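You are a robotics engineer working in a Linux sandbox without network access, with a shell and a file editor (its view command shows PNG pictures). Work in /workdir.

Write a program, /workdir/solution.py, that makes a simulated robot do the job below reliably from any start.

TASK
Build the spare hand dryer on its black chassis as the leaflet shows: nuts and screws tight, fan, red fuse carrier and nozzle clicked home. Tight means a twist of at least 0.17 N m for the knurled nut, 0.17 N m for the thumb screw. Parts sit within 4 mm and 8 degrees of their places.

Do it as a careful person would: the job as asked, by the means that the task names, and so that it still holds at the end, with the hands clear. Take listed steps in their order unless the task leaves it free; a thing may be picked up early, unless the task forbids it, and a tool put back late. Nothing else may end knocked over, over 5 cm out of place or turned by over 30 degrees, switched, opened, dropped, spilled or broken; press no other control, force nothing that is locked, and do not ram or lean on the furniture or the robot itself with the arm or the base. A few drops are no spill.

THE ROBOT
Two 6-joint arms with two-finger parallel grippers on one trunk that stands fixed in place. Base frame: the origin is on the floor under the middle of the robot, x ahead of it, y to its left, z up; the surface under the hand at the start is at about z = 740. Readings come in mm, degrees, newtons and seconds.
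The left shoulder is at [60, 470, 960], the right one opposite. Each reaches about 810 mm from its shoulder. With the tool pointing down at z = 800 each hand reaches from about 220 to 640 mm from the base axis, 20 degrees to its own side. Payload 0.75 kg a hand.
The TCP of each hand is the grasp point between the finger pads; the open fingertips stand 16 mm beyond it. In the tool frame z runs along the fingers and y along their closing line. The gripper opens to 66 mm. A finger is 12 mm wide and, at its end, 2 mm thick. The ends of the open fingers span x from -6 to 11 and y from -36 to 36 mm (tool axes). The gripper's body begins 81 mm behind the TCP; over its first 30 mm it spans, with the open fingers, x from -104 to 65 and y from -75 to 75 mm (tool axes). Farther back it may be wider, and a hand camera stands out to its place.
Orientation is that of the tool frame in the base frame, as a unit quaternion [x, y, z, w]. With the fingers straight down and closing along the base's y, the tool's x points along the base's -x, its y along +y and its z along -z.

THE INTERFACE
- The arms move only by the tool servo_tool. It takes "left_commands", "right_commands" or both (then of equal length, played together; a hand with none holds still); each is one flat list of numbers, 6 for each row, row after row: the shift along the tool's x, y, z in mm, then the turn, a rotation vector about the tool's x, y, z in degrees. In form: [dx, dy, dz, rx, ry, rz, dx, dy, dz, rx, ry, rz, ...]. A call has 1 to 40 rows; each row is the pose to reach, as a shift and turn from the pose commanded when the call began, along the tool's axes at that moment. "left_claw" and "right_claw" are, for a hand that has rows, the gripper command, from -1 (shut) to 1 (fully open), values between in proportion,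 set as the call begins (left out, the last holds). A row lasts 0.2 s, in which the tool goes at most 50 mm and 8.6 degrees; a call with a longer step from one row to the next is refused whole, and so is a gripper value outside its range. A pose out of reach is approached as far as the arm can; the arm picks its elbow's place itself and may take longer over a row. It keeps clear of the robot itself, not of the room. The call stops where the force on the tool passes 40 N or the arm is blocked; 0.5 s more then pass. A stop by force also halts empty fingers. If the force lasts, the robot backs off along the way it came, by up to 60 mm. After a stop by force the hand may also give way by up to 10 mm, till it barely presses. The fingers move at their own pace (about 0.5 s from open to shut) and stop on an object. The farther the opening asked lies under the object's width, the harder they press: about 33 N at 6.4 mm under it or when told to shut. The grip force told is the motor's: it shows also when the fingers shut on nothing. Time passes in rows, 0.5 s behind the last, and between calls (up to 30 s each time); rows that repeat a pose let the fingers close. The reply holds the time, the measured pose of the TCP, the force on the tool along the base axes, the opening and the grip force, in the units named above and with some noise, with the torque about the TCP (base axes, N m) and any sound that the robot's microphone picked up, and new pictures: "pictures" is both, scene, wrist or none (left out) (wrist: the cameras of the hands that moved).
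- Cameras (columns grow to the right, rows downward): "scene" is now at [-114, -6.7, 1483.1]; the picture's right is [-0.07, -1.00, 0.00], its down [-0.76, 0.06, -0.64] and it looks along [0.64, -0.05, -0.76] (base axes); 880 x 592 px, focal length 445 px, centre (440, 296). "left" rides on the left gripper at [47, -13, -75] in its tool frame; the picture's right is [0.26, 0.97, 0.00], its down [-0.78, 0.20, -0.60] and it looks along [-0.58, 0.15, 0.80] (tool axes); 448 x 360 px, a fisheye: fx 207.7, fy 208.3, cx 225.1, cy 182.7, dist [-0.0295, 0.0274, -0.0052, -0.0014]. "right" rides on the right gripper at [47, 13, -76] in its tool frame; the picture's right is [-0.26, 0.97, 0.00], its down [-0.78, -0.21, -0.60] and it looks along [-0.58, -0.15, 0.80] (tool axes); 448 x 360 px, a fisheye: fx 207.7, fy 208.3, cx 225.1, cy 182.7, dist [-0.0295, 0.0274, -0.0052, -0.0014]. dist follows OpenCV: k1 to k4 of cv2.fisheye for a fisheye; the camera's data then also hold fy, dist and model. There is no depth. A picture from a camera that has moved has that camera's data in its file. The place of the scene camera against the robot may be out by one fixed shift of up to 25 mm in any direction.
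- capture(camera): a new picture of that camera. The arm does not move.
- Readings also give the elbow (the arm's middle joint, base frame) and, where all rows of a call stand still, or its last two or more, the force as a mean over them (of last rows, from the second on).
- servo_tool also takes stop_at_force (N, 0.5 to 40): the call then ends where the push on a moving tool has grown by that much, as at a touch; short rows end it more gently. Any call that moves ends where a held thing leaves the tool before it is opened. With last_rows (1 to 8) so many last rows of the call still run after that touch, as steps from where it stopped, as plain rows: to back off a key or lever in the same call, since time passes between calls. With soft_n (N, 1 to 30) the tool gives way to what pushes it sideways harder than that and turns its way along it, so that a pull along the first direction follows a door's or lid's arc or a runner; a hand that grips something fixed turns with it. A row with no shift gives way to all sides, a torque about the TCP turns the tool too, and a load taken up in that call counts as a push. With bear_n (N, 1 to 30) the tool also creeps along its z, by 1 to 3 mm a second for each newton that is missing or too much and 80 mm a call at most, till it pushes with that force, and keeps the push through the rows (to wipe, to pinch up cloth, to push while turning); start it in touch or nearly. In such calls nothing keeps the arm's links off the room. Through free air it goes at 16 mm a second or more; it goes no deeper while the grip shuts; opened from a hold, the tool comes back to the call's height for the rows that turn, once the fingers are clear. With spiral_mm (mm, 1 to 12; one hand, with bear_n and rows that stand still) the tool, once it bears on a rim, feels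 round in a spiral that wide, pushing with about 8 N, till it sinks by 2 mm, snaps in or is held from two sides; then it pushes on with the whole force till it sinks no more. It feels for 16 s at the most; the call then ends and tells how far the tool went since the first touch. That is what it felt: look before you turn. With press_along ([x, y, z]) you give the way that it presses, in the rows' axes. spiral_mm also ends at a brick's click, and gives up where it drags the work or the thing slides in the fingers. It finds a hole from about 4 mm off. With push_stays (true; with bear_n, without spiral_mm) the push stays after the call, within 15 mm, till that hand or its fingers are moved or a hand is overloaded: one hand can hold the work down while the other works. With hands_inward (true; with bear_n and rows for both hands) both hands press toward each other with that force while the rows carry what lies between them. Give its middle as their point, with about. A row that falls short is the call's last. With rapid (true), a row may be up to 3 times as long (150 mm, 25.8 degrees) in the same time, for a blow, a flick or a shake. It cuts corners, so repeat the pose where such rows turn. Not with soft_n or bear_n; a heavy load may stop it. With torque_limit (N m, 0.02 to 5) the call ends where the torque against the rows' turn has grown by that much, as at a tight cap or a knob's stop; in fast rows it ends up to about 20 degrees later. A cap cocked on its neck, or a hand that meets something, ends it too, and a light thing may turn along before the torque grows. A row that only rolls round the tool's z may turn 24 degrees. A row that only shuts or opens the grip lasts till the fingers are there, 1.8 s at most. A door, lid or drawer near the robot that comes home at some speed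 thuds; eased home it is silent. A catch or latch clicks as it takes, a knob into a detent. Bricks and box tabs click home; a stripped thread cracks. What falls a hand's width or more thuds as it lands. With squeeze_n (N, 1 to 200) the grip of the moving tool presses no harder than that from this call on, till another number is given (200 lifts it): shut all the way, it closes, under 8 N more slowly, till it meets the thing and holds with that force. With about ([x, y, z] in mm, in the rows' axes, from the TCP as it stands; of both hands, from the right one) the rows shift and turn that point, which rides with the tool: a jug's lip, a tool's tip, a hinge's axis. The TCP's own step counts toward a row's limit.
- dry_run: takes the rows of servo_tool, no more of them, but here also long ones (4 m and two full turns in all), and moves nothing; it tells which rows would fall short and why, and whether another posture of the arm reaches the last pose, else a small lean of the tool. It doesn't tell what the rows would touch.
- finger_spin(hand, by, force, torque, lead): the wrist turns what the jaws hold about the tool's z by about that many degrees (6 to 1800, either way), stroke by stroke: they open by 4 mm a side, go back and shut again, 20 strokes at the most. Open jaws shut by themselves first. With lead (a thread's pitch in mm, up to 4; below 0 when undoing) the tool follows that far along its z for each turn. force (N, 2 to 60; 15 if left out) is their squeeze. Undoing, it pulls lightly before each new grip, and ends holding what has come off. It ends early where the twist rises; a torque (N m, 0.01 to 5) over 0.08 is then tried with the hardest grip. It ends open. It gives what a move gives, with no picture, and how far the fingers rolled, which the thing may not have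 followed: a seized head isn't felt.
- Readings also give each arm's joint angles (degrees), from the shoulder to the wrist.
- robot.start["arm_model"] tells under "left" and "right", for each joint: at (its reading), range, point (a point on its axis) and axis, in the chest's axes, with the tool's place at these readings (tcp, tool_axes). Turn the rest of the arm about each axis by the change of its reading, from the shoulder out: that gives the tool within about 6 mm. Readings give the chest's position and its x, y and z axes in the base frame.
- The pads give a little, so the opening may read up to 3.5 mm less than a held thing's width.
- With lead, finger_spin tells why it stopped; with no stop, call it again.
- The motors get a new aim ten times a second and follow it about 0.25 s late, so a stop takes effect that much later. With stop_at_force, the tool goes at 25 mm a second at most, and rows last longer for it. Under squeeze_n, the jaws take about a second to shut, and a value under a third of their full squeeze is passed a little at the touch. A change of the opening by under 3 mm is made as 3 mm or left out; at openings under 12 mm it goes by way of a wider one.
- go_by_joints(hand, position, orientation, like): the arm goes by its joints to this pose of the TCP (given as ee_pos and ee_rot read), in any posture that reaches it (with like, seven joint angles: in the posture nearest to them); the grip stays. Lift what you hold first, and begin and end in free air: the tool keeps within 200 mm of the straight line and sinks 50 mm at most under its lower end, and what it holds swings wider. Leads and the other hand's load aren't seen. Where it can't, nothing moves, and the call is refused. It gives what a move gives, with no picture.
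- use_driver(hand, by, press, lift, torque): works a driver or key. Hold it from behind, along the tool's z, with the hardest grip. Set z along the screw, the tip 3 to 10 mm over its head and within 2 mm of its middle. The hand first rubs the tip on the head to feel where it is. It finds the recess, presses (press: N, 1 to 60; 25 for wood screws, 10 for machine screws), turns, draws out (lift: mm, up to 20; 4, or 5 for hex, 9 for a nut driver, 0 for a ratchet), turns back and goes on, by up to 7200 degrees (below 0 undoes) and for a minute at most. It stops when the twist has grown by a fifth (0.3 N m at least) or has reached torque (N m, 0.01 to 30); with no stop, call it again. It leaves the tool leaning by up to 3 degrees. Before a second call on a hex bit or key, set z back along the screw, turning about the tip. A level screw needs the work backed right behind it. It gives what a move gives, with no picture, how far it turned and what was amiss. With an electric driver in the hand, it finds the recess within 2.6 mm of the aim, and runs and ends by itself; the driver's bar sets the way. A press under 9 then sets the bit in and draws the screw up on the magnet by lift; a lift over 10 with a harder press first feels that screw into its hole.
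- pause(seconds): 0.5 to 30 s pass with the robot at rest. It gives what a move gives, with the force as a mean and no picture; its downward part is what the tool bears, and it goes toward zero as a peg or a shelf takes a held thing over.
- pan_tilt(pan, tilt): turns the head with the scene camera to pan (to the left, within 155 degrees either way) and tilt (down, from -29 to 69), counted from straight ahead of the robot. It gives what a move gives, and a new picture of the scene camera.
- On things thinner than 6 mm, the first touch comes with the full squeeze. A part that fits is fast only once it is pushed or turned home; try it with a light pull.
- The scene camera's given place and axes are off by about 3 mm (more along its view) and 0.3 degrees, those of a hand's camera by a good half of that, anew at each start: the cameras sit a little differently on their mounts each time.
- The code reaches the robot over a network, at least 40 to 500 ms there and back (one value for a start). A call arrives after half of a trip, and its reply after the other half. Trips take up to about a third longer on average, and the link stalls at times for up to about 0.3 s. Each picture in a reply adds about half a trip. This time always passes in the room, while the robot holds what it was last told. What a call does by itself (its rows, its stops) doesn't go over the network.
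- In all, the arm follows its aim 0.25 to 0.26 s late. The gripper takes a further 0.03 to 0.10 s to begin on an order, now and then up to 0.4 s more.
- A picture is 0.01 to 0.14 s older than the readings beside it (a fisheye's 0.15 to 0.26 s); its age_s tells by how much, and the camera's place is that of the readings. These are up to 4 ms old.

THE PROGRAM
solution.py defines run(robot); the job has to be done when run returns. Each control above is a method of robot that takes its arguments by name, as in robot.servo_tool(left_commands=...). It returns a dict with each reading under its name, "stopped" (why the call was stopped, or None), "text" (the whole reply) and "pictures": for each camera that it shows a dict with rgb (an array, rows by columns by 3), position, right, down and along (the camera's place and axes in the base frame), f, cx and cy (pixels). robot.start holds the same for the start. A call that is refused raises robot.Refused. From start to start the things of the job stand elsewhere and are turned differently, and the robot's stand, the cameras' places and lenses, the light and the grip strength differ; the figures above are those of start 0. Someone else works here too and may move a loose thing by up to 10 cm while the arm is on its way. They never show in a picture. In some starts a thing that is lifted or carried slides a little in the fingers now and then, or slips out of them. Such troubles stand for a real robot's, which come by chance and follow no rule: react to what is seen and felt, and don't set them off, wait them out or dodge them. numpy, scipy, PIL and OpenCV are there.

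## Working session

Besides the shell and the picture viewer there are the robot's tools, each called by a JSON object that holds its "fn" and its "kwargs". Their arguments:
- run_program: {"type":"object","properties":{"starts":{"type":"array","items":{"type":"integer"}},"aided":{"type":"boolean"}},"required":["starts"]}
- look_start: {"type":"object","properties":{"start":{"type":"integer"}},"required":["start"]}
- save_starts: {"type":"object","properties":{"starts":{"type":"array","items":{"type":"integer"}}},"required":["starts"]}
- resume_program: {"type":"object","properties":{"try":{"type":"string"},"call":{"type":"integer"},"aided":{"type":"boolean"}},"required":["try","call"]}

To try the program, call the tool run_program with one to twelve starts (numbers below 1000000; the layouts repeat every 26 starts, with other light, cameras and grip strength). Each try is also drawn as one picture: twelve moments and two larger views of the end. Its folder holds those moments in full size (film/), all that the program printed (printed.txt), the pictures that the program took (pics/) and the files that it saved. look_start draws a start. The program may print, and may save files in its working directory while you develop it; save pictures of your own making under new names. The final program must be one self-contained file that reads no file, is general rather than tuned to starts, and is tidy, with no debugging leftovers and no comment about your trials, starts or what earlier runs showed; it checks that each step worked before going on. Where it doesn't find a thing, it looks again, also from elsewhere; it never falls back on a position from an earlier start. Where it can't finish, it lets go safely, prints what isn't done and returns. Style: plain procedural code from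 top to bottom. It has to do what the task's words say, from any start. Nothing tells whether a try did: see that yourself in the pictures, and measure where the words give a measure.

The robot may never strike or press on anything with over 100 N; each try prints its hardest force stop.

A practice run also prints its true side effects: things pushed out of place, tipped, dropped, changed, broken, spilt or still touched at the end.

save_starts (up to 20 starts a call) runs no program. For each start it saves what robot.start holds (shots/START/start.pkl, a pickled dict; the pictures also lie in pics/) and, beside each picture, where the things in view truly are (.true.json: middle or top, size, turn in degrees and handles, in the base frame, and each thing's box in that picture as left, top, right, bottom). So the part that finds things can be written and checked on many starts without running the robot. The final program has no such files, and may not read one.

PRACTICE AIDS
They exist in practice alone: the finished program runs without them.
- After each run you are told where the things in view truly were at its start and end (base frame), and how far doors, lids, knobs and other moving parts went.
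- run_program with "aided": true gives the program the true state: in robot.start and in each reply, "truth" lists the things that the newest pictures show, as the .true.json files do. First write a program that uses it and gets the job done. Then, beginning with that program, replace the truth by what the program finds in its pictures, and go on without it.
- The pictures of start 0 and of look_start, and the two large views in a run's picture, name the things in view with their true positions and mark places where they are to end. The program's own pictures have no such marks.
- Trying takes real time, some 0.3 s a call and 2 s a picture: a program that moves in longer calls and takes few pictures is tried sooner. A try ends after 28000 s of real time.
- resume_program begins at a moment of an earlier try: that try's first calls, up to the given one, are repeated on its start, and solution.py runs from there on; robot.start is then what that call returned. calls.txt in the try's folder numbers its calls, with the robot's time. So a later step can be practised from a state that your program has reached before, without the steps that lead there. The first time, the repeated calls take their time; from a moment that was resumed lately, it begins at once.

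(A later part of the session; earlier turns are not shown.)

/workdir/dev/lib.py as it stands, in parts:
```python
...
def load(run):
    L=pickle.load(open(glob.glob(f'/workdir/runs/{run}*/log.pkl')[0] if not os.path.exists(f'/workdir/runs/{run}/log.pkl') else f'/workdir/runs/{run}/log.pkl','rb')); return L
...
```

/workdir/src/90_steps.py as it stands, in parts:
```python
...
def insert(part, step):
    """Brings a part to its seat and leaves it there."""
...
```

```bash
cd /workdir; cat src/75_finding.py src/80_planning.py
```

```text
# ---------------------------------------------------------------- finding the parts

SEARCH_X, SEARCH_Y = np.arange(-236, 181, 3), np.arange(-400, 456, 3)
SURE = 0.45
RIVALS = {'motor mount': 'thumb screw', 'thumb screw': 'motor mount'}


def middle_of(kind, pose):
    return apply(pose, kind['middle'])[0]


def misfit(kind, pose, goal):
    """How far, and by how many degrees, a part is from a goal, or from any pose that looks the same."""
    between = (inv(goal @ kind['alike']) @ pose)[:, :3, :3]
    if kind['round']:
        angle = np.arccos(min(between[:, 2, 2].max(), 1))
    else:
        angle = np.arccos(np.clip((np.trace(between, axis1=1, axis2=2).max() - 1) / 2, -1, 1))
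    return norm(middle_of(kind, pose) - middle_of(kind, goal)), np.degrees(angle)


def without_known(views):
    """The views with the known things blanked out, but for the holder, in which screws may stand."""
    views = [dict(view, clear=view['clear'].copy(), hues={}) for view in views]
    for view in views:
        for form, pose in things():
            if form is not HOLDER:
                blank_out(view, form, pose, 2)
    return views


def focus(views, spot, radius, skip=None):
    """The views that show a spot, each with the things that may hide some of what lies there."""
    cloud = spot + grid(*[np.linspace(-radius, radius, 5)] * 3)
    cloud[:, 2] = np.maximum(cloud[:, 2], 1)
    hulls, shown = blockers(skip), []
    for view in views:
        eye = view['pose'][:3, 3]
        view = dict(view, blockers=[hull for hull in hulls if hidden(cloud, eye, [hull]).any()])
        share = (sample(view['clear'], project(view, cloud)) * ~hidden(cloud, eye, view['blockers'])).mean()
        if share > 0.15:
            shown.append((share * view['focal'][0] / norm(eye - spot), view))
    return [view for _, view in sorted(shown, key=lambda entry: -entry[0])]


def clues(kind, views):
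    """The spots where most views show the kind's telling colour and no known thing lies, the likeliest first."""
    colour, height, radius = kind['clue']
    points = grid(SEARCH_X, SEARCH_Y, [height]).reshape(len(SEARCH_X), len(SEARCH_Y), 3)
    total, weights = np.zeros(points.shape[:2]), np.full(points.shape[:2], 0.3)
    for view in views:
        pixels, eye = project(view, points), view['pose'][:3, 3]
        weight = (view['focal'][0] / norm(points - eye, axis=2)) ** 2
        total += weight * sample(likeness(view, colour), pixels)
        weights += weight * sample(view['clear'], pixels)
    likely = cv2.GaussianBlur((total - 0.3) / weights, (0, 0), radius / 5)
    ground = height_at(relief(1), points)
    free = (ground < 1) | (abs(ground - 14) < 1.2) & (kind['form'] is SCREW)
    peaks = np.nonzero(free & (likely >= cv2.dilate(likely * free - ~free, np.ones((7, 7)))))
    return points[peaks][np.argsort(-likely[peaks])]


def resting_poses(kind, spot, heights):
    """The ways a part may lie at a spot: flat, or leaning where the ground falls away. Also how much the ground varies."""
    ring = grid(*[np.linspace(-1, 1, 9)] * 2, [0]) * (min(kind['radius'], 32) + 3)
    ground = np.minimum(height_at(heights, spot + ring), DECK + 2)
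    lies = kind['lies']
    if np.ptp(ground) > 3 and kind['radius'] < 60:
        downhill = np.degrees(np.arctan2(*(-(ground - ground.mean()) @ ring)[1::-1]))
        lies = products(turn('z', downhill), turn('y', [0, 17, 34]), turn('z', -downhill), lies)
    poses = shift(*spot[:2]) @ lies @ shift(*-kind['middle'])
    lowest = apply(poses, kind['form']['corners'])[..., 2].min(1)
    rises = -headroom(np.minimum(heights, DECK + 2), poses, kind['points'])
    level = abs(lies[:, 2, :3]).max(1) > 0.99
    sunk = [(shift(z=floor - lowest) @ poses)[level & (rises + lowest > floor + 3)] for floor in (TABLE, 0) if floor >= ground.min()]
    poses = np.vstack([shift(z=rises) @ poses] + sunk)
    return poses, np.ptp(ground)


def tidy(kind, pose):
    """A round part's pose spun so that its y axis is level."""
    if kind['round']:
        return pose @ turn('z', np.degrees(np.arctan2(pose[2, 1], pose[2, 0])))
    return pose


def examine(kind, spot, views, reach, skip=None):
    """The pose in which a part of this kind best suits the views around a spot, how well it does,
    and by how much better than when turned some other way."""
    views, form = focus(views, spot, reach + kind['radius'], skip)[:5], kind['form']
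    if not views:
        return -1, 0, None
    heights = relief(0, skip)
    poses, uneven = resting_poses(kind, spot, heights)
    spread = [5, 5, 4, 10, 10, 10] if uneven > 3 else [5, 5, 1, 1, 1, 10]

    def tried(seed):
        pose, _, matched, length = fit(form, seed, views, spread, (7, 5, 4, 3, 2, 2))
        afloat = np.clip(headroom(heights, pose[None], kind['points'])[0] / 3 - 1, 0, 1)
        return suits(form, pose, views)[0][0] + matched - (0.4 + afloat) * length, length, pose

    found = [tried(seed) for seed in slide(form, poses, views, reach, reach / 6)[:5 if kind['radius'] > 20 else 10]]
    best = max(found, key=lambda entry: entry[0])[2]
    found += [tried(best @ swap) for swap in kind['swaps']]
    score, length, pose = max(found, key=lambda entry: entry[0])
    others = [entry[0] for entry in found if misfit(kind, entry[2], pose)[1] > 20]
    return score / (length + 60), (score - max(others, default=0)) / min(length + 60, 600), tidy(kind, pose)


def work():
    """The part by which the work is seen: the chassis, till the cover hides it."""
    return [part for part in named('chassis') + named('cover') if part['home']][-1]


def overview():
    """Views of the whole table: the scene camera's, and the hands' from above."""
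    views = [scene_view()]
    base, base_pose = work()['kind']['form'], work()['pose']
    seen, _, matched, length = fit(base, base_pose, views, [4, 4, 4, 0.2, 0.2, 0.2])
    if matched > 0.4 * length:
        views[0]['pose'] = base_pose @ inv(seen) @ views[0]['pose']
    for x, y in [(60, -170), (60, -330), (-140, -330), (-140, -170), (-160, -30),
                 (-150, 110), (-140, 240), (-130, 380), (50, 380), (60, 260), (60, 140)]:
        views.append(look(np.array([x, y, 10.0]), 230, steep=1.5, lift=15))
    return views


def guesses(kind, views, searched=()):
    """Poses where the views may show a part of this kind, the likeliest first."""
    views, found = without_known(views), []
    spots = [spot for spot in clues(kind, views) if all(norm(spot[:2] - other[:2]) > 12 for other in searched)]
    for spot in spots[:8]:
        if all(norm(spot[:2] - middle_of(kind, pose)[:2]) > 12 for _, pose in found):
            quality, _, pose = examine(kind, spot, views, 6 + kind['radius'] / 3)
            if quality > 0.1:
                found.append((quality, pose))
            if quality > SURE + 0.2:
                break
    return [pose for _, pose in sorted(found, key=lambda entry: -entry[0])]


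def inspect(part, spot):
    """Looks closely at a spot from several sides, till it is clear how the part lies there, or that it does not."""
    kind, views = part['kind'], []
    while len(views) < 5:
        views.append(look(spot, 110 + 1.3 * kind['radius'], views, 0.15, 12 + kind['radius'] / 8, part))
        if len(views) > 1:
            quality, margin, pose = examine(kind, spot, views, 9 + kind['radius'] / 6, part)
            print('  inspect', kind['name'], spot.round(), len(views), round(quality, 2), round(margin, 2))
            if quality > SURE and margin > 0.12 or quality < 0.15 and len(views) > 2:
                break
    if quality < SURE - 0.1:
        return False
    if kind['name'] in RIVALS and examine(KINDS[RIVALS[kind['name']]], spot, views, 9, part)[0] > quality:
        return False
    part['pose'] = pose
    return True


def find(part, views):
    """Finds a part wherever the views hint at it; failing that, in new views."""
    part['pose'], searched = None, []
    for _ in range(3):
        for pose in guesses(part['kind'], views or overview(), searched)[:4]:
            part['pose'] = pose
            searched.append(middle_of(part['kind'], pose))
            if inspect(part, searched[-1]):
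                return
            part['pose'] = None
        views = None
    raise Trouble('the %s is not to be found' % part['kind']['name'])


def take_stock():
    """Places every part roughly, so that the hands can go low, and then makes sure of each."""
    views, loose = overview(), [part for part in PARTS if not part['home']]
    STATE['scene'] = views[0]['tone']
    for part in loose:
        part['pose'] = next(iter(guesses(part['kind'], views)), None)
    for part in sorted(loose, key=lambda part: 0 if part['pose'] is None else -part['pose'][1, 3]):
        if part['pose'] is None or not inspect(part, middle_of(part['kind'], part['pose'])):
            part['pose'] = None
    for part in loose:
        if part['pose'] is None:
            find(part, views)


def watch(doubtful=None):
    """Finds anew the part in doubt, and every loose one whose place has changed in the scene camera's picture."""
    view, spots = scene_view(), []
    change = norm(cv2.GaussianBlur(view['tone'] - STATE['scene'], (0, 0), 1), axis=2) / view['white'].mean()
    STATE['scene'] = view['tone']
    for part in PARTS:
        if part['pose'] is None:
            spots.append((part, None))
        elif not part['home']:
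            pixels = project(view, apply(part['pose'], part['kind']['points']))
            if part is doubtful or (sample(change, pixels) > 0.15).mean() > 0.2:
                print('  watch', part['kind']['name'], round((sample(change, pixels) > 0.15).mean(), 2))
                spots.append((part, middle_of(part['kind'], part['pose'])))
                part['pose'] = None
    for part, spot in spots:
        if spot is not None:
            inspect(part, spot)
    for part, _ in spots:
        if part['pose'] is None:
            find(part, [view])


# ---------------------------------------------------------------- choosing how to take a part

NEVER = 1e4
TRANSFER = 100
OPEN_BY = 14


def opening_for(width):
    return min(width + OPEN_BY, WIDEST)


def tool_costs(arm, tools, opening, maps, slant=3):
    """What it costs the arm to be at each tool pose, in tilt and in lack of room. The maps are
    reliefs with a narrow and with a wide margin; slant is how far the closing line may be from level."""
    tilt = angle_between(tools[:, :3, 2], (0, 0, -1))
    costs = np.full(len(tools), NEVER)
    good = np.nonzero((tilt < 68) & (abs(tools[:, 2, 1]) < np.sin(np.radians(slant))))[0]
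    room = np.minimum(leeway(solve(arm, tools[good])), leeway(solve(arm, shift(z=35) @ tools[good])) + 1)
    good, room = good[room > 2], room[room > 2]
    tight, wide = [headroom(heights, tools[good], hand_points(opening)) for heights in maps]
    costs[good] = (0.3 * tilt[good] + 0.8 * np.maximum(tilt[good] - 45, 0) + 3 * np.maximum(12 - room, 0)
                   + 60 * abs(tools[good, 2, 1]) + 8 * np.maximum(2.5 - tight, 0) + 25 * (wide < 0) + NEVER * (tight < 0.5))
    return costs


def grasps(arm, kind, poses, maps, slant=3, seated=False):
    """For each pose of a part and each grip: the cost of the arm's best way to hold it so, and the
    look-alike of the pose that goes with it. In its seat a screw needs room to be turned a little."""
    alikes = poses[:, None] @ kind['alike']
    tools = alikes[:, :, None] @ kind['grips']
    costs = np.empty(tools.shape[:3])
    for width in set(kind['widths']):
        chosen = tools[:, :, kind['widths'] == width]
        found = tool_costs(arm, chosen.reshape(-1, 4, 4), opening_for(width), maps, slant)
        costs[:, :, kind['widths'] == width] = found.reshape(chosen.shape[:3])
    if seated:
        tilt = angle_between(tools[..., :3, 2], (0, 0, -1))
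        costs += 0.3 * tilt + 5 * np.maximum(tilt - 32, 0)
    if seated and kind['form'] is SCREW:
        costs = np.maximum(costs, np.roll(costs, 1, axis=1))
    return costs.min(1), alikes[np.arange(len(poses))[:, None], costs.argmin(1)]


def free_spots(part, count=7):
    """Places on the board, well apart, with room to set the part down. Those that both arms reach come first."""
    room = cv2.distanceTransform((abs(relief(0, part)) < 1).astype(np.uint8), cv2.DIST_L2, 5)
    spots = grid(np.arange(-190, 121, 10), np.arange(-370, 371, 10), [0])
    spare = height_at(room, spots) - min(part['kind']['radius'], 36)
    distances = [norm((spots + STATE['origin'][:3, 3] - arm['shoulder'])[:, :2], axis=1) for arm in ARMS.values()]
    worth = np.where(spare > 3, 2 * np.minimum(spare, 30) - np.max(distances, 0), -NEVER)
    chosen = []
    while len(chosen) < count and worth.max() > -NEVER:
        chosen.append(spots[worth.argmax()])
        worth[norm(spots - chosen[-1], axis=1) < 30 + 12 * len(chosen)] = -NEVER
    return np.reshape(chosen, (-1, 3))


def stages(part):
    """The poses in which the part can be set down on the way, and a cost for how easily it tips or rolls there."""
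    kind = part['kind']
    lies = kind['lies'] @ shift(*-kind['middle'])
    corners = apply(lies, kind['form']['corners'])
    lowest = corners[..., 2].min(1)
    feet = np.where(corners[..., 2:] < lowest[:, None, None] + 1, corners[..., :2] @ ROUND[:, :2, 0].T, -1)
    risks = np.minimum(-8 * lowest / np.maximum(feet.max(1).min(1), 0.1), 60)
    spots = free_spots(part)
    poses = products(shift(*spots.T), shift(z=-lowest) @ lies)
    clear, roomy = [abs(height_at(relief(margin, part), apply(poses, kind['points']))).max(1) < 1 for margin in (6, 16)]
    return poses[clear], (np.tile(risks, len(spots)) + 20 * ~roomy)[clear]


def plan(part, seat):
    """The first transfer of the cheapest way to the seat, which may lead over stages where the part
    is set down and taken anew. Returns the whole cost, the arm, the grip, the look-alike of the
    part's pose to take it at, the pose to bring it to, and whether that is the seat."""
    kind, arms = part['kind'], list(ARMS.values())
    maps = relief(3, part), relief(9, part)

    def table(poses, **options):
        costs, alikes = zip(*[grasps(arm, kind, poses, maps, **options) for arm in arms])
        return np.hstack(costs) + np.tile(part['flaws'], 2), np.hstack(alikes)

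    starts, start_poses = table(part['pose'][None], slant=36)
    ends, end_poses = table(seat[None], seated=True)
    onward = ends
    if (starts + ends).min() > 0.8 * TRANSFER:
        poses, risks = stages(part)
        stops, stop_poses = table(poses)
        end_poses = np.vstack([end_poses, stop_poses])
        for _ in range(3):
            remaining = TRANSFER + risks + (stops + onward.min(0)).min(1)
            onward = np.vstack([ends, stops + remaining[:, None]])
    end, way = np.unravel_index((starts + onward).argmin(), onward.shape)
    side, grip = divmod(way, len(kind['grips']))
    return starts[0, way] + onward[end, way], arms[side], grip, start_poses[0, way], end_poses[end, way], end == 0
```

```bash
cd /workdir; cat src/85_handling.py src/87_fastening.py
```

```text
# ---------------------------------------------------------------- seeing things again, close to the hand

def best_fit(form, seeds, views, spread, expected):
    """The best of the fits from several seeds, and how well it suits the views."""
    found = []
    for seed in seeds:
        pose, _, matched, length = fit(form, seed, views, spread, (6, 4, 3, 2, 2), expected)
        score = suits(form, pose, views)[0][0] + matched - 0.4 * length
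        found.append((score, score / (length + 60), pose))
    return max(found, key=lambda entry: entry[0])[:0:-1]


def seen_again(arm, view, part, pose, reach=6):
    """Where a view shows a part that should be at about this pose, and how well. Only large things
    tell their height in a single view."""
    form, view = part['kind']['form'], dict(view, blockers=blockers(part))
    spread = np.diag(np.square([reach / 2, reach / 2, 0.15, 0.3, 0.3, reach / 2]))
    if part['kind']['radius'] > 100:
        spread += spread_seen(arm, view, pose)
    turned = [nudge(pose, np.r_[0, 0, 0, 0, 0, angle]) for angle in np.arange(-(reach // 6), reach // 6 + 1) * 2]
    return best_fit(form, [pose] + slide(form, turned, [view], reach, reach / 8)[:1], [view], spread, pose)


def move_work(part, seen):
    """Slides the chassis, with all that is on it, so that this part of it is where it was seen."""
    motion = nudge(part['pose'], gap(part['pose'], seen) * (1, 1, 0, 0, 0, 1)) @ inv(part['pose'])
    for other in PARTS:
        if other['home']:
            other['pose'] = motion @ other['pose']


def sight(arm, view, base):
    """Where the view shows this part of the work."""
    for reach in (6, 20):
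        seen, _ = seen_again(arm, view, base, base['pose'], reach)
        matched, length = fit(base['kind']['form'], seen, [dict(view, blockers=blockers(base))], JITTER, [2])[2:]
        print('   sight', base['kind']['name'], gap(base['pose'], seen), round(matched / length, 2), round(length))
        if matched > 0.35 * length:
            move_work(base, seen)
            return seen
    raise Trouble('the %s does not show' % base['kind']['name'])


def feel_load(arm, view, looseness):
    """Mends the hold by where the view shows the part between the fingers; by much only if it has clearly slid."""
    form, tool = arm['held']['kind']['form'], view['tool']
    pads, pose = tool @ shift(*PAD), tool @ arm['hold']
    carry = lever(pads[:3, 3] - pose[:3, 3]) @ np.kron(np.eye(2), tool[:3, :3])
    firm, loose = [carry @ np.diag(np.square(spread)) @ carry.T
                   for spread in (looseness * np.array([1, 0.3, 0.5, 1, 3, 1.5]), [5, 0.4, 4, 2, 12, 2])]
    slips = products(shift(*grid([-5, 0, 5], [0], [-4, 0, 4]).T), turn('y', [-14, 0, 14]))
    seen, quality = best_fit(form, [pose], [view], firm, pose)
    slid, slid_quality = best_fit(form, pads @ slips @ inv(pads) @ pose, [view], loose, pose)
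    print('   hold', untwist(inv(pads) @ seen @ inv(pose) @ pads), round(quality, 2), opening_of(arm), untwist(inv(pads) @ slid @ inv(pose) @ pads).round(1), round(slid_quality, 2))
    if slid_quality > max(1.25 * quality + 0.2, 0.3):
        seen = slid
    arm['hold'], arm['held']['pose'] = inv(tool) @ seen, seen


# ---------------------------------------------------------------- taking and putting down

def opening_of(arm):
    return float(reading(arm, 'opening'))


def load_pose(arm):
    return tool_pose(arm) @ arm['hold']


def has_hold(arm, width):
    return -6 < opening_of(arm) - width < 4


def check_grip(arm):
    if not has_hold(arm, arm['width']):
        raise Trouble('the %s is not in the fingers' % arm['held']['kind']['name'])


def way_out(tool, distance):
    """The shift upward, square to the closing line, by which the fingers leave or meet a part."""
    return shift(*distance * unit((0, 0, 1) - tool[2, 1] * tool[:3, 1]))


def pick(arm, part, grip, pose):
    """Takes the part, which should be at this pose, with this grip; another time, a different one is preferred."""
    kind = part['kind']
    part['flaws'][grip] += 10
    grip, width = kind['grips'][grip], kind['widths'][grip]
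    tool = pose @ grip
    above = max(28, apply(pose, kind['form']['corners'])[:, 2].max() - apply(tool, PAD)[0, 2] + 16)
    use(arm)
    travel(arm, solve(arm, way_out(tool, above) @ tool), opening=opening_for(width))
    seen, quality = seen_again(arm, snap(arm), part, pose)
    print('   seen', gap(pose, seen), round(quality, 2))
    if quality < 0.3:
        raise Trouble('the %s is not where it was' % kind['name'])
    tool = seen @ grip
    settle(arm, way_out(tool, above - 8) @ tool, 2.0)
    move(arm, way_out(tool, 2) @ tool, 10)
    settle(arm, tool, 1.2)
    print('   at', gap(tool @ shift(*PAD), tool_pose(arm) @ shift(*PAD)))
    stay(arm, opening=0)
    hold = inv(tool_pose(arm)) @ seen
    arm.update(held=part, width=width, taken=tool, hold=shift(y=-apply(hold @ grip, PAD)[0, 1]) @ hold)
    check_grip(arm)
    move(arm, way_out(tool, 20) @ tool, 10)
    check_grip(arm)
    feel_load(arm, snap(arm), 1)


def let_go(arm):
    """Opens the fingers and takes them up off the part."""
    part, pose = arm['held'], load_pose(arm)
    move(arm, tool_pose(arm), free=False)
    part['pose'], arm['held'] = pose, None
    stay(arm, opening=opening_for(arm['width']))
    move(arm, shift(z=25) @ tool_pose(arm), 10)


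def free_hand(arm):
    """After trouble: puts what the hand holds back where it took it, or lets go of it if it has reached its seat."""
    part = arm['held']
    if part is not None and has_hold(arm, arm['width']):
        if arm['taken'] is not None:
            travel(arm, solve(arm, shift(z=12) @ arm['taken']))
            move(arm, shift(z=1) @ arm['taken'], 5, free=False)
        let_go(arm)
    elif part is not None:
        x, y, _ = middle_of(part['kind'], load_pose(arm))
        part['pose'], arm['held'] = shift(x, y), None
    elif opening_of(arm) > 5:
        stay(arm, opening=opening_of(arm) + 10)


def carry_over(arm, goal, height):
    """Carries the load to so far above a goal, and looks at it there."""
    tool = shift(z=height) @ goal @ inv(arm['hold'])
    if leeway(solve(arm, tool)) < -4.5:
        raise Trouble('the arm does not reach with the %s held so' % arm['held']['kind']['name'])
    travel(arm, solve(arm, tool))
    check_grip(arm)
    view = snap(arm)
    feel_load(arm, view, 0.4)
    return view


def lower(arm, goal, overdrive=2.0):
    """Lowers the load to a goal on which it is to rest. Returns how far above it that ends."""
    for height in (3, -overdrive):
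        if gap(goal, load_pose(arm))[2] > height + 2:
            move(arm, shift(z=height) @ goal @ inv(arm['hold']), 5, free=False)
    print('   lowered', gap(goal, load_pose(arm)), reading(arm, 'wrist_force'))
    return gap(goal, load_pose(arm))[2]


def set_down(arm, goal):
    carry_over(arm, goal, 12)
    settle(arm, shift(z=5) @ goal @ inv(arm['hold']), 2.0)
    lower(arm, goal, 1.5)
    part = arm['held']
    let_go(arm)
    part['pose'] = nudge(goal, gap(goal, part['pose']) * (1, 1, 0, 0, 0, 1))


def outward(arm, point):
    return unit((point + STATE['origin'][:3, 3] - arm['shoulder']) * (1, 1, 0))


def take_thread(arm):
    """Gives a screw a little turn, and tries by a light pull whether its thread has caught."""
    tool, axis = tool_pose(arm), load_pose(arm)[:3, 3]
    tools = products(shift(*axis), turn('z', [-6, -12, -18]), shift(*-axis), tool)
    arm['taken'], taken = None, arm['taken']
    glide(arm, [(solve(arm, shift(z=-3) @ tools), 6)], free=False)
    low = load_pose(arm)[2, 3]
    move(arm, shift(z=4.5) @ tools[-1], 4, free=False)
    print('   thread', round(low - axis[2], 1), round(load_pose(arm)[2, 3] - low, 1), reading(arm, 'wrist_force')[2])
    if load_pose(arm)[2, 3] - low < 2 and reading(arm, 'wrist_force')[2] < -5:
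        arm['held']['home'] = True
    else:
        arm['taken'] = taken
    return arm['held']['home']


def land(arm, goal, mouth, offsets):
    """Lands the load lightly on the mouth of its seat, so far above the goal, once for each offset
    from the middle, till it sinks in."""
    out = outward(arm, goal[:3, 3])
    aim = np.r_[-1.2 * out, 0, 0, 0]
    for x, y in offsets:
        tool = nudge(goal, aim + (x, y, 0, 0, 0, 0)) @ inv(arm['hold'])
        below = max(mouth + 2 - gap(goal, load_pose(arm))[2], 0)
        up = solve(arm, np.array([shift(z=below) @ tool_pose(arm), shift(z=mouth + 5) @ tool]))
        down = solve(arm, shift(z=np.linspace(mouth + 5, mouth - 6, 4)) @ tool)
        glide(arm, [(up, 6), (down, 4)], free=False)
        check_grip(arm)
        miss = gap(goal, load_pose(arm))
        print('   land', miss - (0, 0, mouth, 0, 0, 0), reading(arm, 'wrist_force')[2])
        if miss[2] < mouth - 2 and (arm['held']['kind']['form'] is not SCREW or take_thread(arm)):
            return True
        aim += 0.4 * (np.r_[0.7 * out + (x, y, 0), 0, 0, 0] - miss) * (1, 1, 0, 0, 0, 1)
    return False


# ---------------------------------------------------------------- clicking parts home

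STIFFNESS = np.array([48, 275, 240, 30, 180, 15])   # of the joints, N m a radian
TIP_CORNERS = np.array([(-1.0, 0, 15), (8.9, 0, 15)])


def best_pressing(point):
    """The arm and the tool pose that set a corner of the shut fingertips on a point, and that corner."""
    maps, best = (relief(3), relief(9)), (NEVER, None, None, None)
    tools = products(ROUND, turn('y', np.arange(135, 226, 5)))
    corners = TIP_CORNERS[apply(tools, TIP_CORNERS)[..., 2].argmin(1)]
    tools = shift(*point) @ tools @ shift(*-corners.T)
    for arm in ARMS.values():
        costs = tool_costs(arm, shift(z=6) @ tools, 0, maps) + 0.5 * abs(solve(arm, tools)[:, 3])
        if costs.min() < best[0]:
            best = costs.min(), arm, tools[costs.argmin()], corners[costs.argmin()]
    if best[1] is None:
        raise Trouble('no hand can press there')
    return best[1:]


def lean_for(arm, point):
    """How far each joint's command must lead for a point of the tool to press straight down with a newton."""
    heights = apply(tool_pose(arm, joints(arm) + np.r_[np.zeros((1, 6)), 0.01 * np.eye(6)]), point)[:, 0, 2]
    return np.degrees(np.degrees(heights[0] - heights[1:]) / 10 / STIFFNESS)


def click(part, step):
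    """Presses on the middle of a part, ever harder, till it clicks, and then once more."""
    arm, tool, corner = best_pressing(apply(part['pose'], (0, 0, step['top']))[0])
    use(arm)
    travel(arm, solve(arm, shift(z=22) @ tool), opening=40)
    seen, quality = seen_again(arm, snap(arm), part, part['pose'])
    if quality < 0.3:
        raise Trouble('the %s is not where it was' % step['name'])
    tool = shift(*gap(part['pose'], seen)[:2]) @ tool
    stay(arm, opening=0)
    settle(arm, shift(z=6) @ tool, 1.5)
    move(arm, shift(z=-3) @ tool, 4, free=False)
    command, lean = arm['command'], lean_for(arm, corner)
    for force in range(5, 35, 5):
        clicked = STATE['clicked']
        send(arm, command + np.linspace(force - 4, force, 4)[:, None] * lean)
        miss = gap(tool @ shift(*corner), tool_pose(arm) @ shift(*corner))
        print('   press', force, miss[:3], reading(arm, 'wrist_force'))
        if clicked or norm(miss[:2]) > 6 or miss[2] < -step['rest'] - 5:
            break
    send(arm, np.linspace(arm['command'], command, 7)[1:])
    move(arm, shift(z=25) @ tool_pose(arm), 10)
    if not STATE['clicked']:
        raise Trouble('the %s has not clicked' % step['name'])
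    part['pose'] = seat_of(step)


# ---------------------------------------------------------------- tightening nuts and screws

STEP = 5
PITCH = 1.0
FIRM_TWIST = 0.26   # as the wrist reads it, with about 0.07 N m of its own friction


def best_stroke(part, seat, height, width):
    """The arm and the tool poses, in the part's frame, of the best clockwise sweep round an upright part."""
    maps, best = (relief(3, part), relief(7, part)), (-NEVER / 2, None, None)
    for arm in ARMS.values():
        for pitch in range(-50, 51, 5):
            grips = turn('z', -np.arange(0, 720, STEP)) @ shift(z=height) @ turn('y', 180 + pitch) @ shift(*-PAD)
            tools = shift(*seat) @ grips
            costs = tool_costs(arm, tools, width + 10, maps)
            costs[1:] += NEVER * (abs(np.diff(solve(arm, tools), axis=0)).max(1) > 3 * STEP)
            for count in range(5, 38):
                worth = 80 * np.log(count) - np.lib.stride_tricks.sliding_window_view(costs, count).max(1)
                if worth.max() > best[0]:
                    best = worth.max(), arm, grips[worth.argmax():][:count]
    if best[1] is None:
        raise Trouble('no hand can turn the %s' % part['kind']['name'])
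    return best[1:]


def twist_felt(arm):
    """The upright torque against the tool, from the roll joint, which has the least friction."""
    along = tool_pose(arm)[:3, 2]
    return reading(arm, 'ft_torque') @ along / along[2]


def stroke(arm, tools, careful):
    """Grips and turns through the tool poses, in legs, till the twist rises or the fingers wander.
    Returns how many of the poses were passed."""
    ends = range(4, len(tools) + 3, 5) if careful else range(19, len(tools) + 16, 18)
    for first, end in zip([1, *ends], [*ends[:-1], len(tools)]):
        glide(arm, [(solve(arm, shift(z=-1) @ tools[first:end]), 20)], free=False, wait=2 * (first == 1), opening=0)
        wander = norm(gap(tools[end - 1] @ shift(*PAD), tool_pose(arm) @ shift(*PAD))[:2])
        if twist_felt(arm) > FIRM_TWIST - 0.04 or wander > 3:
            break
    print('   stroke', end, round(twist_felt(arm), 2), round(wander, 1), opening_of(arm))
    return end


def on_thread(arm, part, step):
    """Looks from where the hand is at a nut or screw on its thread, and mends its pose."""
    view, base = snap(arm), named(step['base'])[0]
    seen_base = sight(arm, view, base)
    expected = seen_base @ inv(base['pose']) @ part['pose']
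    seen, _, matched, length = fit(part['kind']['form'], expected, [view], [0.7, 0.7, 2, 0.3, 0.3, 1])
    print('   proud', gap(seat_of(step), part['pose'])[:3], gap(expected, seen)[:3], round(matched / length, 2))
    if matched < 0.3 * length:
        raise Trouble('the %s does not show on its thread' % step['name'])
    part['pose'] = shift(*0.5 * gap(expected, seen)[:3]) @ part['pose']


def tighten(part, step):
    """Turns a nut or screw down, stroke by stroke, till two fresh grips in a row meet a firm twist."""
    height, width = apply(part['kind']['grips'][0], PAD)[0, 2], part['kind']['widths'][0]
    arm, grips = best_stroke(part, seat_of(step)[:3, 3], height, width)
    print('   turning', arm['name'], len(grips), angle_between(grips[0][:3, 2], (0, 0, -1)).round())
    part['pose'] = shift(*part['pose'][:3, 3])
    use(arm)
    travel(arm, solve(arm, shift(z=20) @ part['pose'] @ grips[0]), opening=width + 10)
    start, turns, look_at, firm = part['pose'][2, 3], 0, 0, 0
    while firm < 2:
        if turns >= look_at:
            on_thread(arm, part, step)
            look_at = turns + 0.35
        proud = gap(seat_of(step), part['pose'])[2]
        if turns * PITCH > start - part['pose'][2, 3] + 3:
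            part['home'] = proud < step['rest'] - 1
            raise Trouble('the %s does not go down its thread' % step['name'])
        tools = part['pose'] @ grips
        settle(arm, tools[0], 1.8)
        passed = stroke(arm, tools, firm or min(proud, start - seat_of(step)[2, 3] - turns * PITCH) < 1.2)
        if not has_hold(arm, width):
            raise Trouble('the fingers missed the %s' % step['name'])
        firm = (firm + 1 if passed <= 4 else 0.5) if twist_felt(arm) > FIRM_TWIST else 0
        glide(arm, [(solve(arm, tools[passed - 1::-1]), 20)], wait=6 if firm else 2, opening=width + 10)
        turns += STEP * (passed - 1) / 360
        part['pose'] = shift(z=-STEP * (passed - 1) / 360 * PITCH) @ part['pose']
    move(arm, shift(z=25) @ tool_pose(arm), 10)
    if proud > 2:
        raise Trouble('the %s is firm before it is down' % step['name'])
```

```bash
cd /workdir; cat src/90_steps.py dev/harness.py dev/build.sh; ls dev runs ck; du -sh runs ck shots; df -h .
```

```text
# ---------------------------------------------------------------- the leaflet's steps

def make_step(name, base, seat, mouth, rest=0.0, fasten=None, top=None):
    """The seat is the part's pose in its base's frame. Coming down, the part meets the mouth of the seat so far
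    above that, and stays at rest till it is fastened. A click takes a press on its top."""
    return dict(name=name, base=base, seat=seat, mouth=mouth, rest=rest, fasten=fasten, top=top)


STEPS = [*[make_step('motor mount', 'chassis', shift(*stud, 16), 26) for stud in STUDS],
         make_step('motor', 'chassis', shift(46, 0, 28) @ turn('z', 90), 14),
         *[make_step('knurled nut', 'chassis', shift(*stud, 31.2), 10.3, 6.3, tighten) for stud in STUDS],
         make_step('fan wheel', 'chassis', shift(46, 0, 64), 13.5, 1.5, click, 15.7),
         make_step('air filter', 'chassis', shift(-28.2, -66, 4), 12),
         make_step('heater cassette', 'chassis', shift(-32.2, 0, 4) @ turn('z', 90), 12),
         make_step('fuse carrier', 'chassis', shift(-68.2, 60, 5) @ turn('z', 90), 11, 7, click, 27.8),
         make_step('capacitor', 'chassis', shift(-14.2, 62, 4), 12),
         make_step('sensor board', 'chassis', shift(-76.2, 0, 4) @ turn('z', 90), 12),
         make_step('cover', 'chassis', shift(z=3), 13),
         *[make_step('thumb screw', 'cover', shift(*post, 82.7), 9, 5.6, tighten) for post in POSTS],
         make_step('nozzle', 'cover', shift(-36, 0, 92) @ turn('z', 90), 15, 5.5, click, 26)]
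ATTEMPTS = 8
# Where to land a part, from the seat's middle: there first, then in widening rings.
LANDINGS = [[(0, 0)] * 4] + [radius * ROUND[first::4, :2, 0] for radius, first in [(0.8, 0), (0.8, 2), (1.7, 1), (2.5, 3)]]


def seat_of(step):
    return named(step['base'])[0]['pose'] @ step['seat']


def fetch(part, step):
    """Takes the part in a grip that suits its seat, over stages if need be. Returns the arm and
    the look-alike of the seat to bring it to."""
    for _ in range(5):
        cost, arm, grip, start, end, is_seat = plan(part, seat_of(step))
        print('  plan', round(cost), arm['name'], is_seat, angle_between((end @ part['kind']['grips'][grip])[:3, 2], (0, 0, -1)).round())
        if cost >= NEVER:
            break
        pick(arm, part, grip, start)
        if is_seat:
            return arm, inv(seat_of(step)) @ end
        set_down(arm, end)
    raise Trouble('no hand can bring the %s to its place' % step['name'])


def insert(part, step):
    """Brings a part to its seat and leaves it there."""
    arm, alike = fetch(part, step)
    base, STATE['clicked'] = named(step['base'])[0], False
    for offsets in LANDINGS:
        view = carry_over(arm, seat_of(step) @ alike, step['mouth'] + 10)
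        goal = (base['pose'] if step['name'] == 'cover' else sight(arm, view, base)) @ step['seat'] @ alike
        settle(arm, shift(z=step['mouth'] + 8) @ goal @ inv(arm['hold']), 2.0)
        if land(arm, goal, step['mouth'], offsets):
            arm['taken'] = None
            if not part['home']:
                lower(arm, shift(z=step['rest']) @ goal)
            let_go(arm)
            return
    raise Trouble('the %s does not go into its place' % step['name'])


def check_seat(part, step):
    """Looks from several sides whether the part sits in its seat, or rests over it."""
    kind, base, views = part['kind'], named(step['base'])[0], []
    for count in range(4):
        view = look(middle_of(kind, seat_of(step)), 125 + 1.3 * kind['radius'], views, 0.15, 12 + kind['radius'] / 8, part)
        if step['name'] != 'cover':
            seen = sight(ARMS[view['hand']], view, base)
            view['pose'] = base['pose'] @ inv(seen) @ view['pose']
        views.append(dict(view, blockers=blockers(part)))
        if count:
            seeds = shift(z=np.linspace(0, step['mouth'], 5)) @ seat_of(step)
            pose, quality = best_fit(kind['form'], seeds, views, [2, 2, 6, 4, 4, 4], None)
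            proud = gap(seat_of(step), pose)[2]
            off, angle = misfit(kind, pose, shift(z=np.clip(proud, 0, step['rest'])) @ seat_of(step))
            print('   seat', gap(seat_of(step), pose), round(quality, 2), round(off, 1), round(angle, 1))
            if quality > 0.3 and off < 3 and angle < 6:
                part.update(pose=pose, home=True)
                return
    if quality > SURE:
        part['pose'] = pose
    raise Trouble('the %s does not sit in its place' % step['name'])


def install(step):
    """Carries out a step, and after any trouble starts anew from how things then stand."""
    part, in_doubt = None, None
    for _ in range(ATTEMPTS):
        try:
            for arm in ARMS.values():
                free_hand(arm)
            watch(in_doubt)
            if part is None:
                part = min((part for part in named(step['name']) if not part['home']), key=lambda part: plan(part, seat_of(step))[0])
            if not part['home']:
                insert(part, step)
            if not part['home']:
                check_seat(part, step)
            if step['fasten']:
                step['fasten'](part, step)
            return
        except Trouble as trouble:
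            print('Trouble: %s.' % trouble)
            in_doubt = part
    raise Trouble('giving up on the %s' % step['name'])


def run(robot):
    steps = list(STEPS)
    try:
        wake(robot)
        find_chassis()
        for arm in ARMS.values():
            calibrate(arm)
        take_stock()
        while steps:
            install(steps[0])
            print('Done: %s.' % steps.pop(0)['name'])
    except Trouble as trouble:
        print('Trouble: %s. Not done: %s.' % (trouble, ', '.join(step['name'] for step in steps)))
    for arm in ARMS.values():
        try:
            free_hand(arm)
            park(arm)
        except Trouble as trouble:
            print('Trouble: %s.' % trouble)

# ---- development harness
import pickle, time, traceback, sys, os
np.set_printoptions(precision=2, suppress=True, linewidth=170)
LOG = []
_call = call
SNAPS = {}
def snapshot():
    ps = [dict(p, kind=p['kind']['name']) for p in PARTS]
    arms = {n: dict(a, held=None if a['held'] is None else [p is a['held'] for p in PARTS].index(True), sightings=list(a['sightings'])) for n, a in ARMS.items()}
    return dict(parts=ps, arms=arms, state={k: v for k, v in STATE.items() if k not in ('robot', 'reading')}, n=len(LOG) + BASE[0])
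def call(control, **kw):
    t = time.time()
    SNAPS[len(LOG) + BASE[0]] = snapshot()
    r = _call(control, **kw)
    LOG.append((control, kw, {k: v for k, v in r.items() if k != 'pictures'}, time.time() - t))
    if r.get('stopped'): print('#%d stopped: %s' % (len(LOG) + BASE[0], r['stopped']))
    for k in r:
        if 'sound' in k or 'hear' in k: print('#%d %s: %s' % (len(LOG) + BASE[0], k, r[k]))
    return r
BASE = [0]
VIEWS = []
def keep(view, **extra):
    VIEWS.append(dict({k: v for k, v in view.items() if k not in ('tone', 'grain', 'hues', 'rgb', 'clear')}, rgb=view['rgb'].astype('u1'),
                      clear=np.packbits(view['clear'] > .5), call=len(LOG) + BASE[0], truth=LOG[-1][2].get('truth'), **extra))
def finish(**extra):
    SNAPS[len(LOG) + BASE[0]] = snapshot()
    pickle.dump(SNAPS, open('snaps.pkl', 'wb'))
    pickle.dump(dict(log=LOG, views=VIEWS, arms=ARMS, origin=STATE['origin'], base=BASE[0], **extra), open('log.pkl', 'wb'))
def checkpoint(name):
    print('@', name, len(LOG) + BASE[0], 'clock', STATE['reading']['clock'], 'cpu %.0f' % time.process_time())
def restore(robot, name, n=None):
    c = pickle.load(open('/workdir/ck/%s.pkl' % name, 'rb')) if n is None else pickle.load(open('/workdir/runs/%s/snaps.pkl' % name, 'rb'))[n]
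    PARTS[:] = [dict(p, kind=KINDS[p['kind']]) for p in c['parts']]
    ARMS.update({n: dict(a, held=None if a['held'] is None else PARTS[a['held']]) for n, a in c['arms'].items()})
    STATE.update(c['state'], robot=robot, reading=robot.start); BASE[0] = c['n']
    if not named('chassis'): PARTS.insert(0, dict(kind=KINDS['chassis'], pose=EYE, home=True))
    for a in ARMS.values(): a['play'] = np.array([0.3, 0.82, 0.2, 0.1, 0.1, 0.2])
def truth_of(name, near=None):
    ts=[t for t in (LOG[-1][2].get('truth') or []) if t['name']==name]
    if near is not None: ts.sort(key=lambda t: norm(np.array(t['centre'])-STATE['origin'][:3,3]-near))
    return ts[0] if ts else {}
_snap = snap
def snap(arm):
    v = _snap(arm); keep(v, tag=sys._getframe(1).f_code.co_name, parts=[(p['kind']['name'], p['pose']) for p in PARTS], chassis=PARTS[0]['pose'],
                         held=arm['held'] and arm['held']['kind']['name'], hold=arm.get('hold')); return v
#!/bin/bash
cd /workdir; cat src/*.py dev/harness.py "$@" > solution.py; python3 -c "import ast;ast.parse(open('solution.py').read())"
ck:
017_start0_41.pkl
019_start0_133.pkl
020_start0_154.pkl
020_start0_162.pkl
026_start0_169.pkl
026_start0_214.pkl
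027_start0_208.pkl
027_start0_220.pkl
029_start0_330.pkl

dev:
a.py
an1.py
an10.py
an11.py
an2.py
an3.py
an3b.py
an4.py
an5.py
an6.py
an7.py
an8.py
an9.py
base.py
build.sh
ch.pkl
col.pkl
col.py
common.py
edge0.py
fing.py
harness.py
j.py
lib.py
mk.py
mk2.py
mk3.py
mk4.py
mk5.py
p1.py
p2.py
recal.py
show.py
show2.py
sub.py
t1.py
t2.py
t3.py
t4.py
t5.py
t6.py
t7.py
true.pkl
v.py
vis0.py
w.py
w2.py
x1.py
x2.py
x3.py
x4.py
x5.py
x6.py
x7.py
x8.py
x9.py

runs:
002_start1
004_start0
005_start0
006_start0
007_start0
008_start0
009_start0
010_start0
010_start19
010_start6
011_start0
011_start19
012_start0
013_start0
014_start0
014_start16
014_start23
014_start3
014_start4
014_start8
015_start0
016_start16
016_start23
016_start3
016_start4
016_start8
017_start0
018_start0
019_start0
020_start0
021_start0
022_start0
023_start0
024_start0
025_start0
026_start0
027_start0
028_start0
029_start0
030_start0
031_start0
032_start0
033_start0
034_start0
035_start0
036_start0
1.1G	runs
184K	ck
105M	shots
Filesystem      Size  Used Avail Use% Mounted on
/dev/vda        252G  2.6G   79G   4% /
```

```bash
cd /workdir; ls runs/036_start0 runs/034_start0 | head -40; ls runs/034_start0/pics | head -8; ls runs/034_start0/pics | tail -3; head -3 runs/034_start0/calls.txt | cut -c1-200; tail -3 runs/034_start0/calls.txt | cut -c1-200; cat dev/w2.py; cat dev/x9.py; python3 -m pyflakes --version; python3 - <<'E'
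import pickle,sys
sys.path.insert(0,'dev')
d=pickle.load(open('runs/034_start0/log.pkl','rb'))
print([ (v['call'],v['hand']) for v in d['views']][:8], d['base'])
E
```

```text
runs/034_start0:
calls.txt
film
film.png
log.pkl
pics
printed.txt
snaps.pkl
solution.py

runs/036_start0:
calls.txt
film
film.png
log.pkl
printed.txt
snaps.pkl
solution.py
562_right.json
562_right.png
565_right.json
565_right.png
576_right.json
576_right.png
579_right.json
579_right.png
658_right.png
661_right.json
661_right.png
1 2.9 s servo_tool
2 4.0 s go_by_joints
3 7.7 s servo_tool
594 1485.2 s servo_tool
595 1487.1 s servo_tool
596 1488.3 s servo_tool
exec(open('/workdir/dev/lib.py').read())
run=sys.argv[1]; calls=eval(sys.argv[2]); names=sys.argv[3].split(',') if len(sys.argv)>3 else []; z=float(sys.argv[4]) if len(sys.argv)>4 else 1.15
L=load(run); ims=[]
if not calls: print([(v['call'],v['tag']) for v in L['views']]); sys.exit()
for v in [v for c in calls for v in L['views'] if v['call']==c]:
    v=raw(v); items=[(KINDS[n]['form'],p) for n,p in v['parts'] if p is not None and (n in names or 'all' in names)]
    im=draw(v,items,z,gamma=.8) if z<1.3 else draw(v,items,z,apply(v['tool'],PAD+(0,0,8))[0],(515,414),.8)
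    cv2.putText(im,'%d %s'%(v['call'],v['tag']),(3,14),0,.5,(255,255,0)); ims.append(im)
out(tile(ims,min(3,len(ims))))
def run(robot):
    try:
        restore(robot,'034_start0',574); arm=ARMS['right']
        c=load_pose(arm)[:3,3]; print(c)
        def spin(a,z):
            t=shift(*c)@turn('z',-np.linspace(0,a,5)[1:])@shift(*-c)@shift(z=z)@STATE['t']; STATE['t']=shift(z=-z)@t[-1]
            glide(arm,[(solve(arm,t),20)],free=False)
        STATE['t']=tool_pose(arm); tot=0
        for a in (0,15,15,30,60):
            if a: spin(a,-3)
            tot+=a; z0=load_pose(arm)[:3,3]; f0=reading(arm,'wrist_force')[2]
            move(arm,shift(z=4)@STATE['t'],4,free=False); z1=load_pose(arm)[:3,3]; f1=reading(arm,'wrist_force')[2]
            move(arm,shift(z=-3)@STATE['t'],4,free=False)
            print(tot,z0-c,f0,'pull',z1-c,f1,'back',load_pose(arm)[:3,3]-c)
    except Exception: traceback.print_exc(file=sys.stdout)
    finish()
[(503, 'right'), (513, 'right'), (516, 'right'), (527, 'right'), (529, 'right'), (531, 'right'), (533, 'right'), (535, 'right')] 500
python3.13: No module named pyflakes
```

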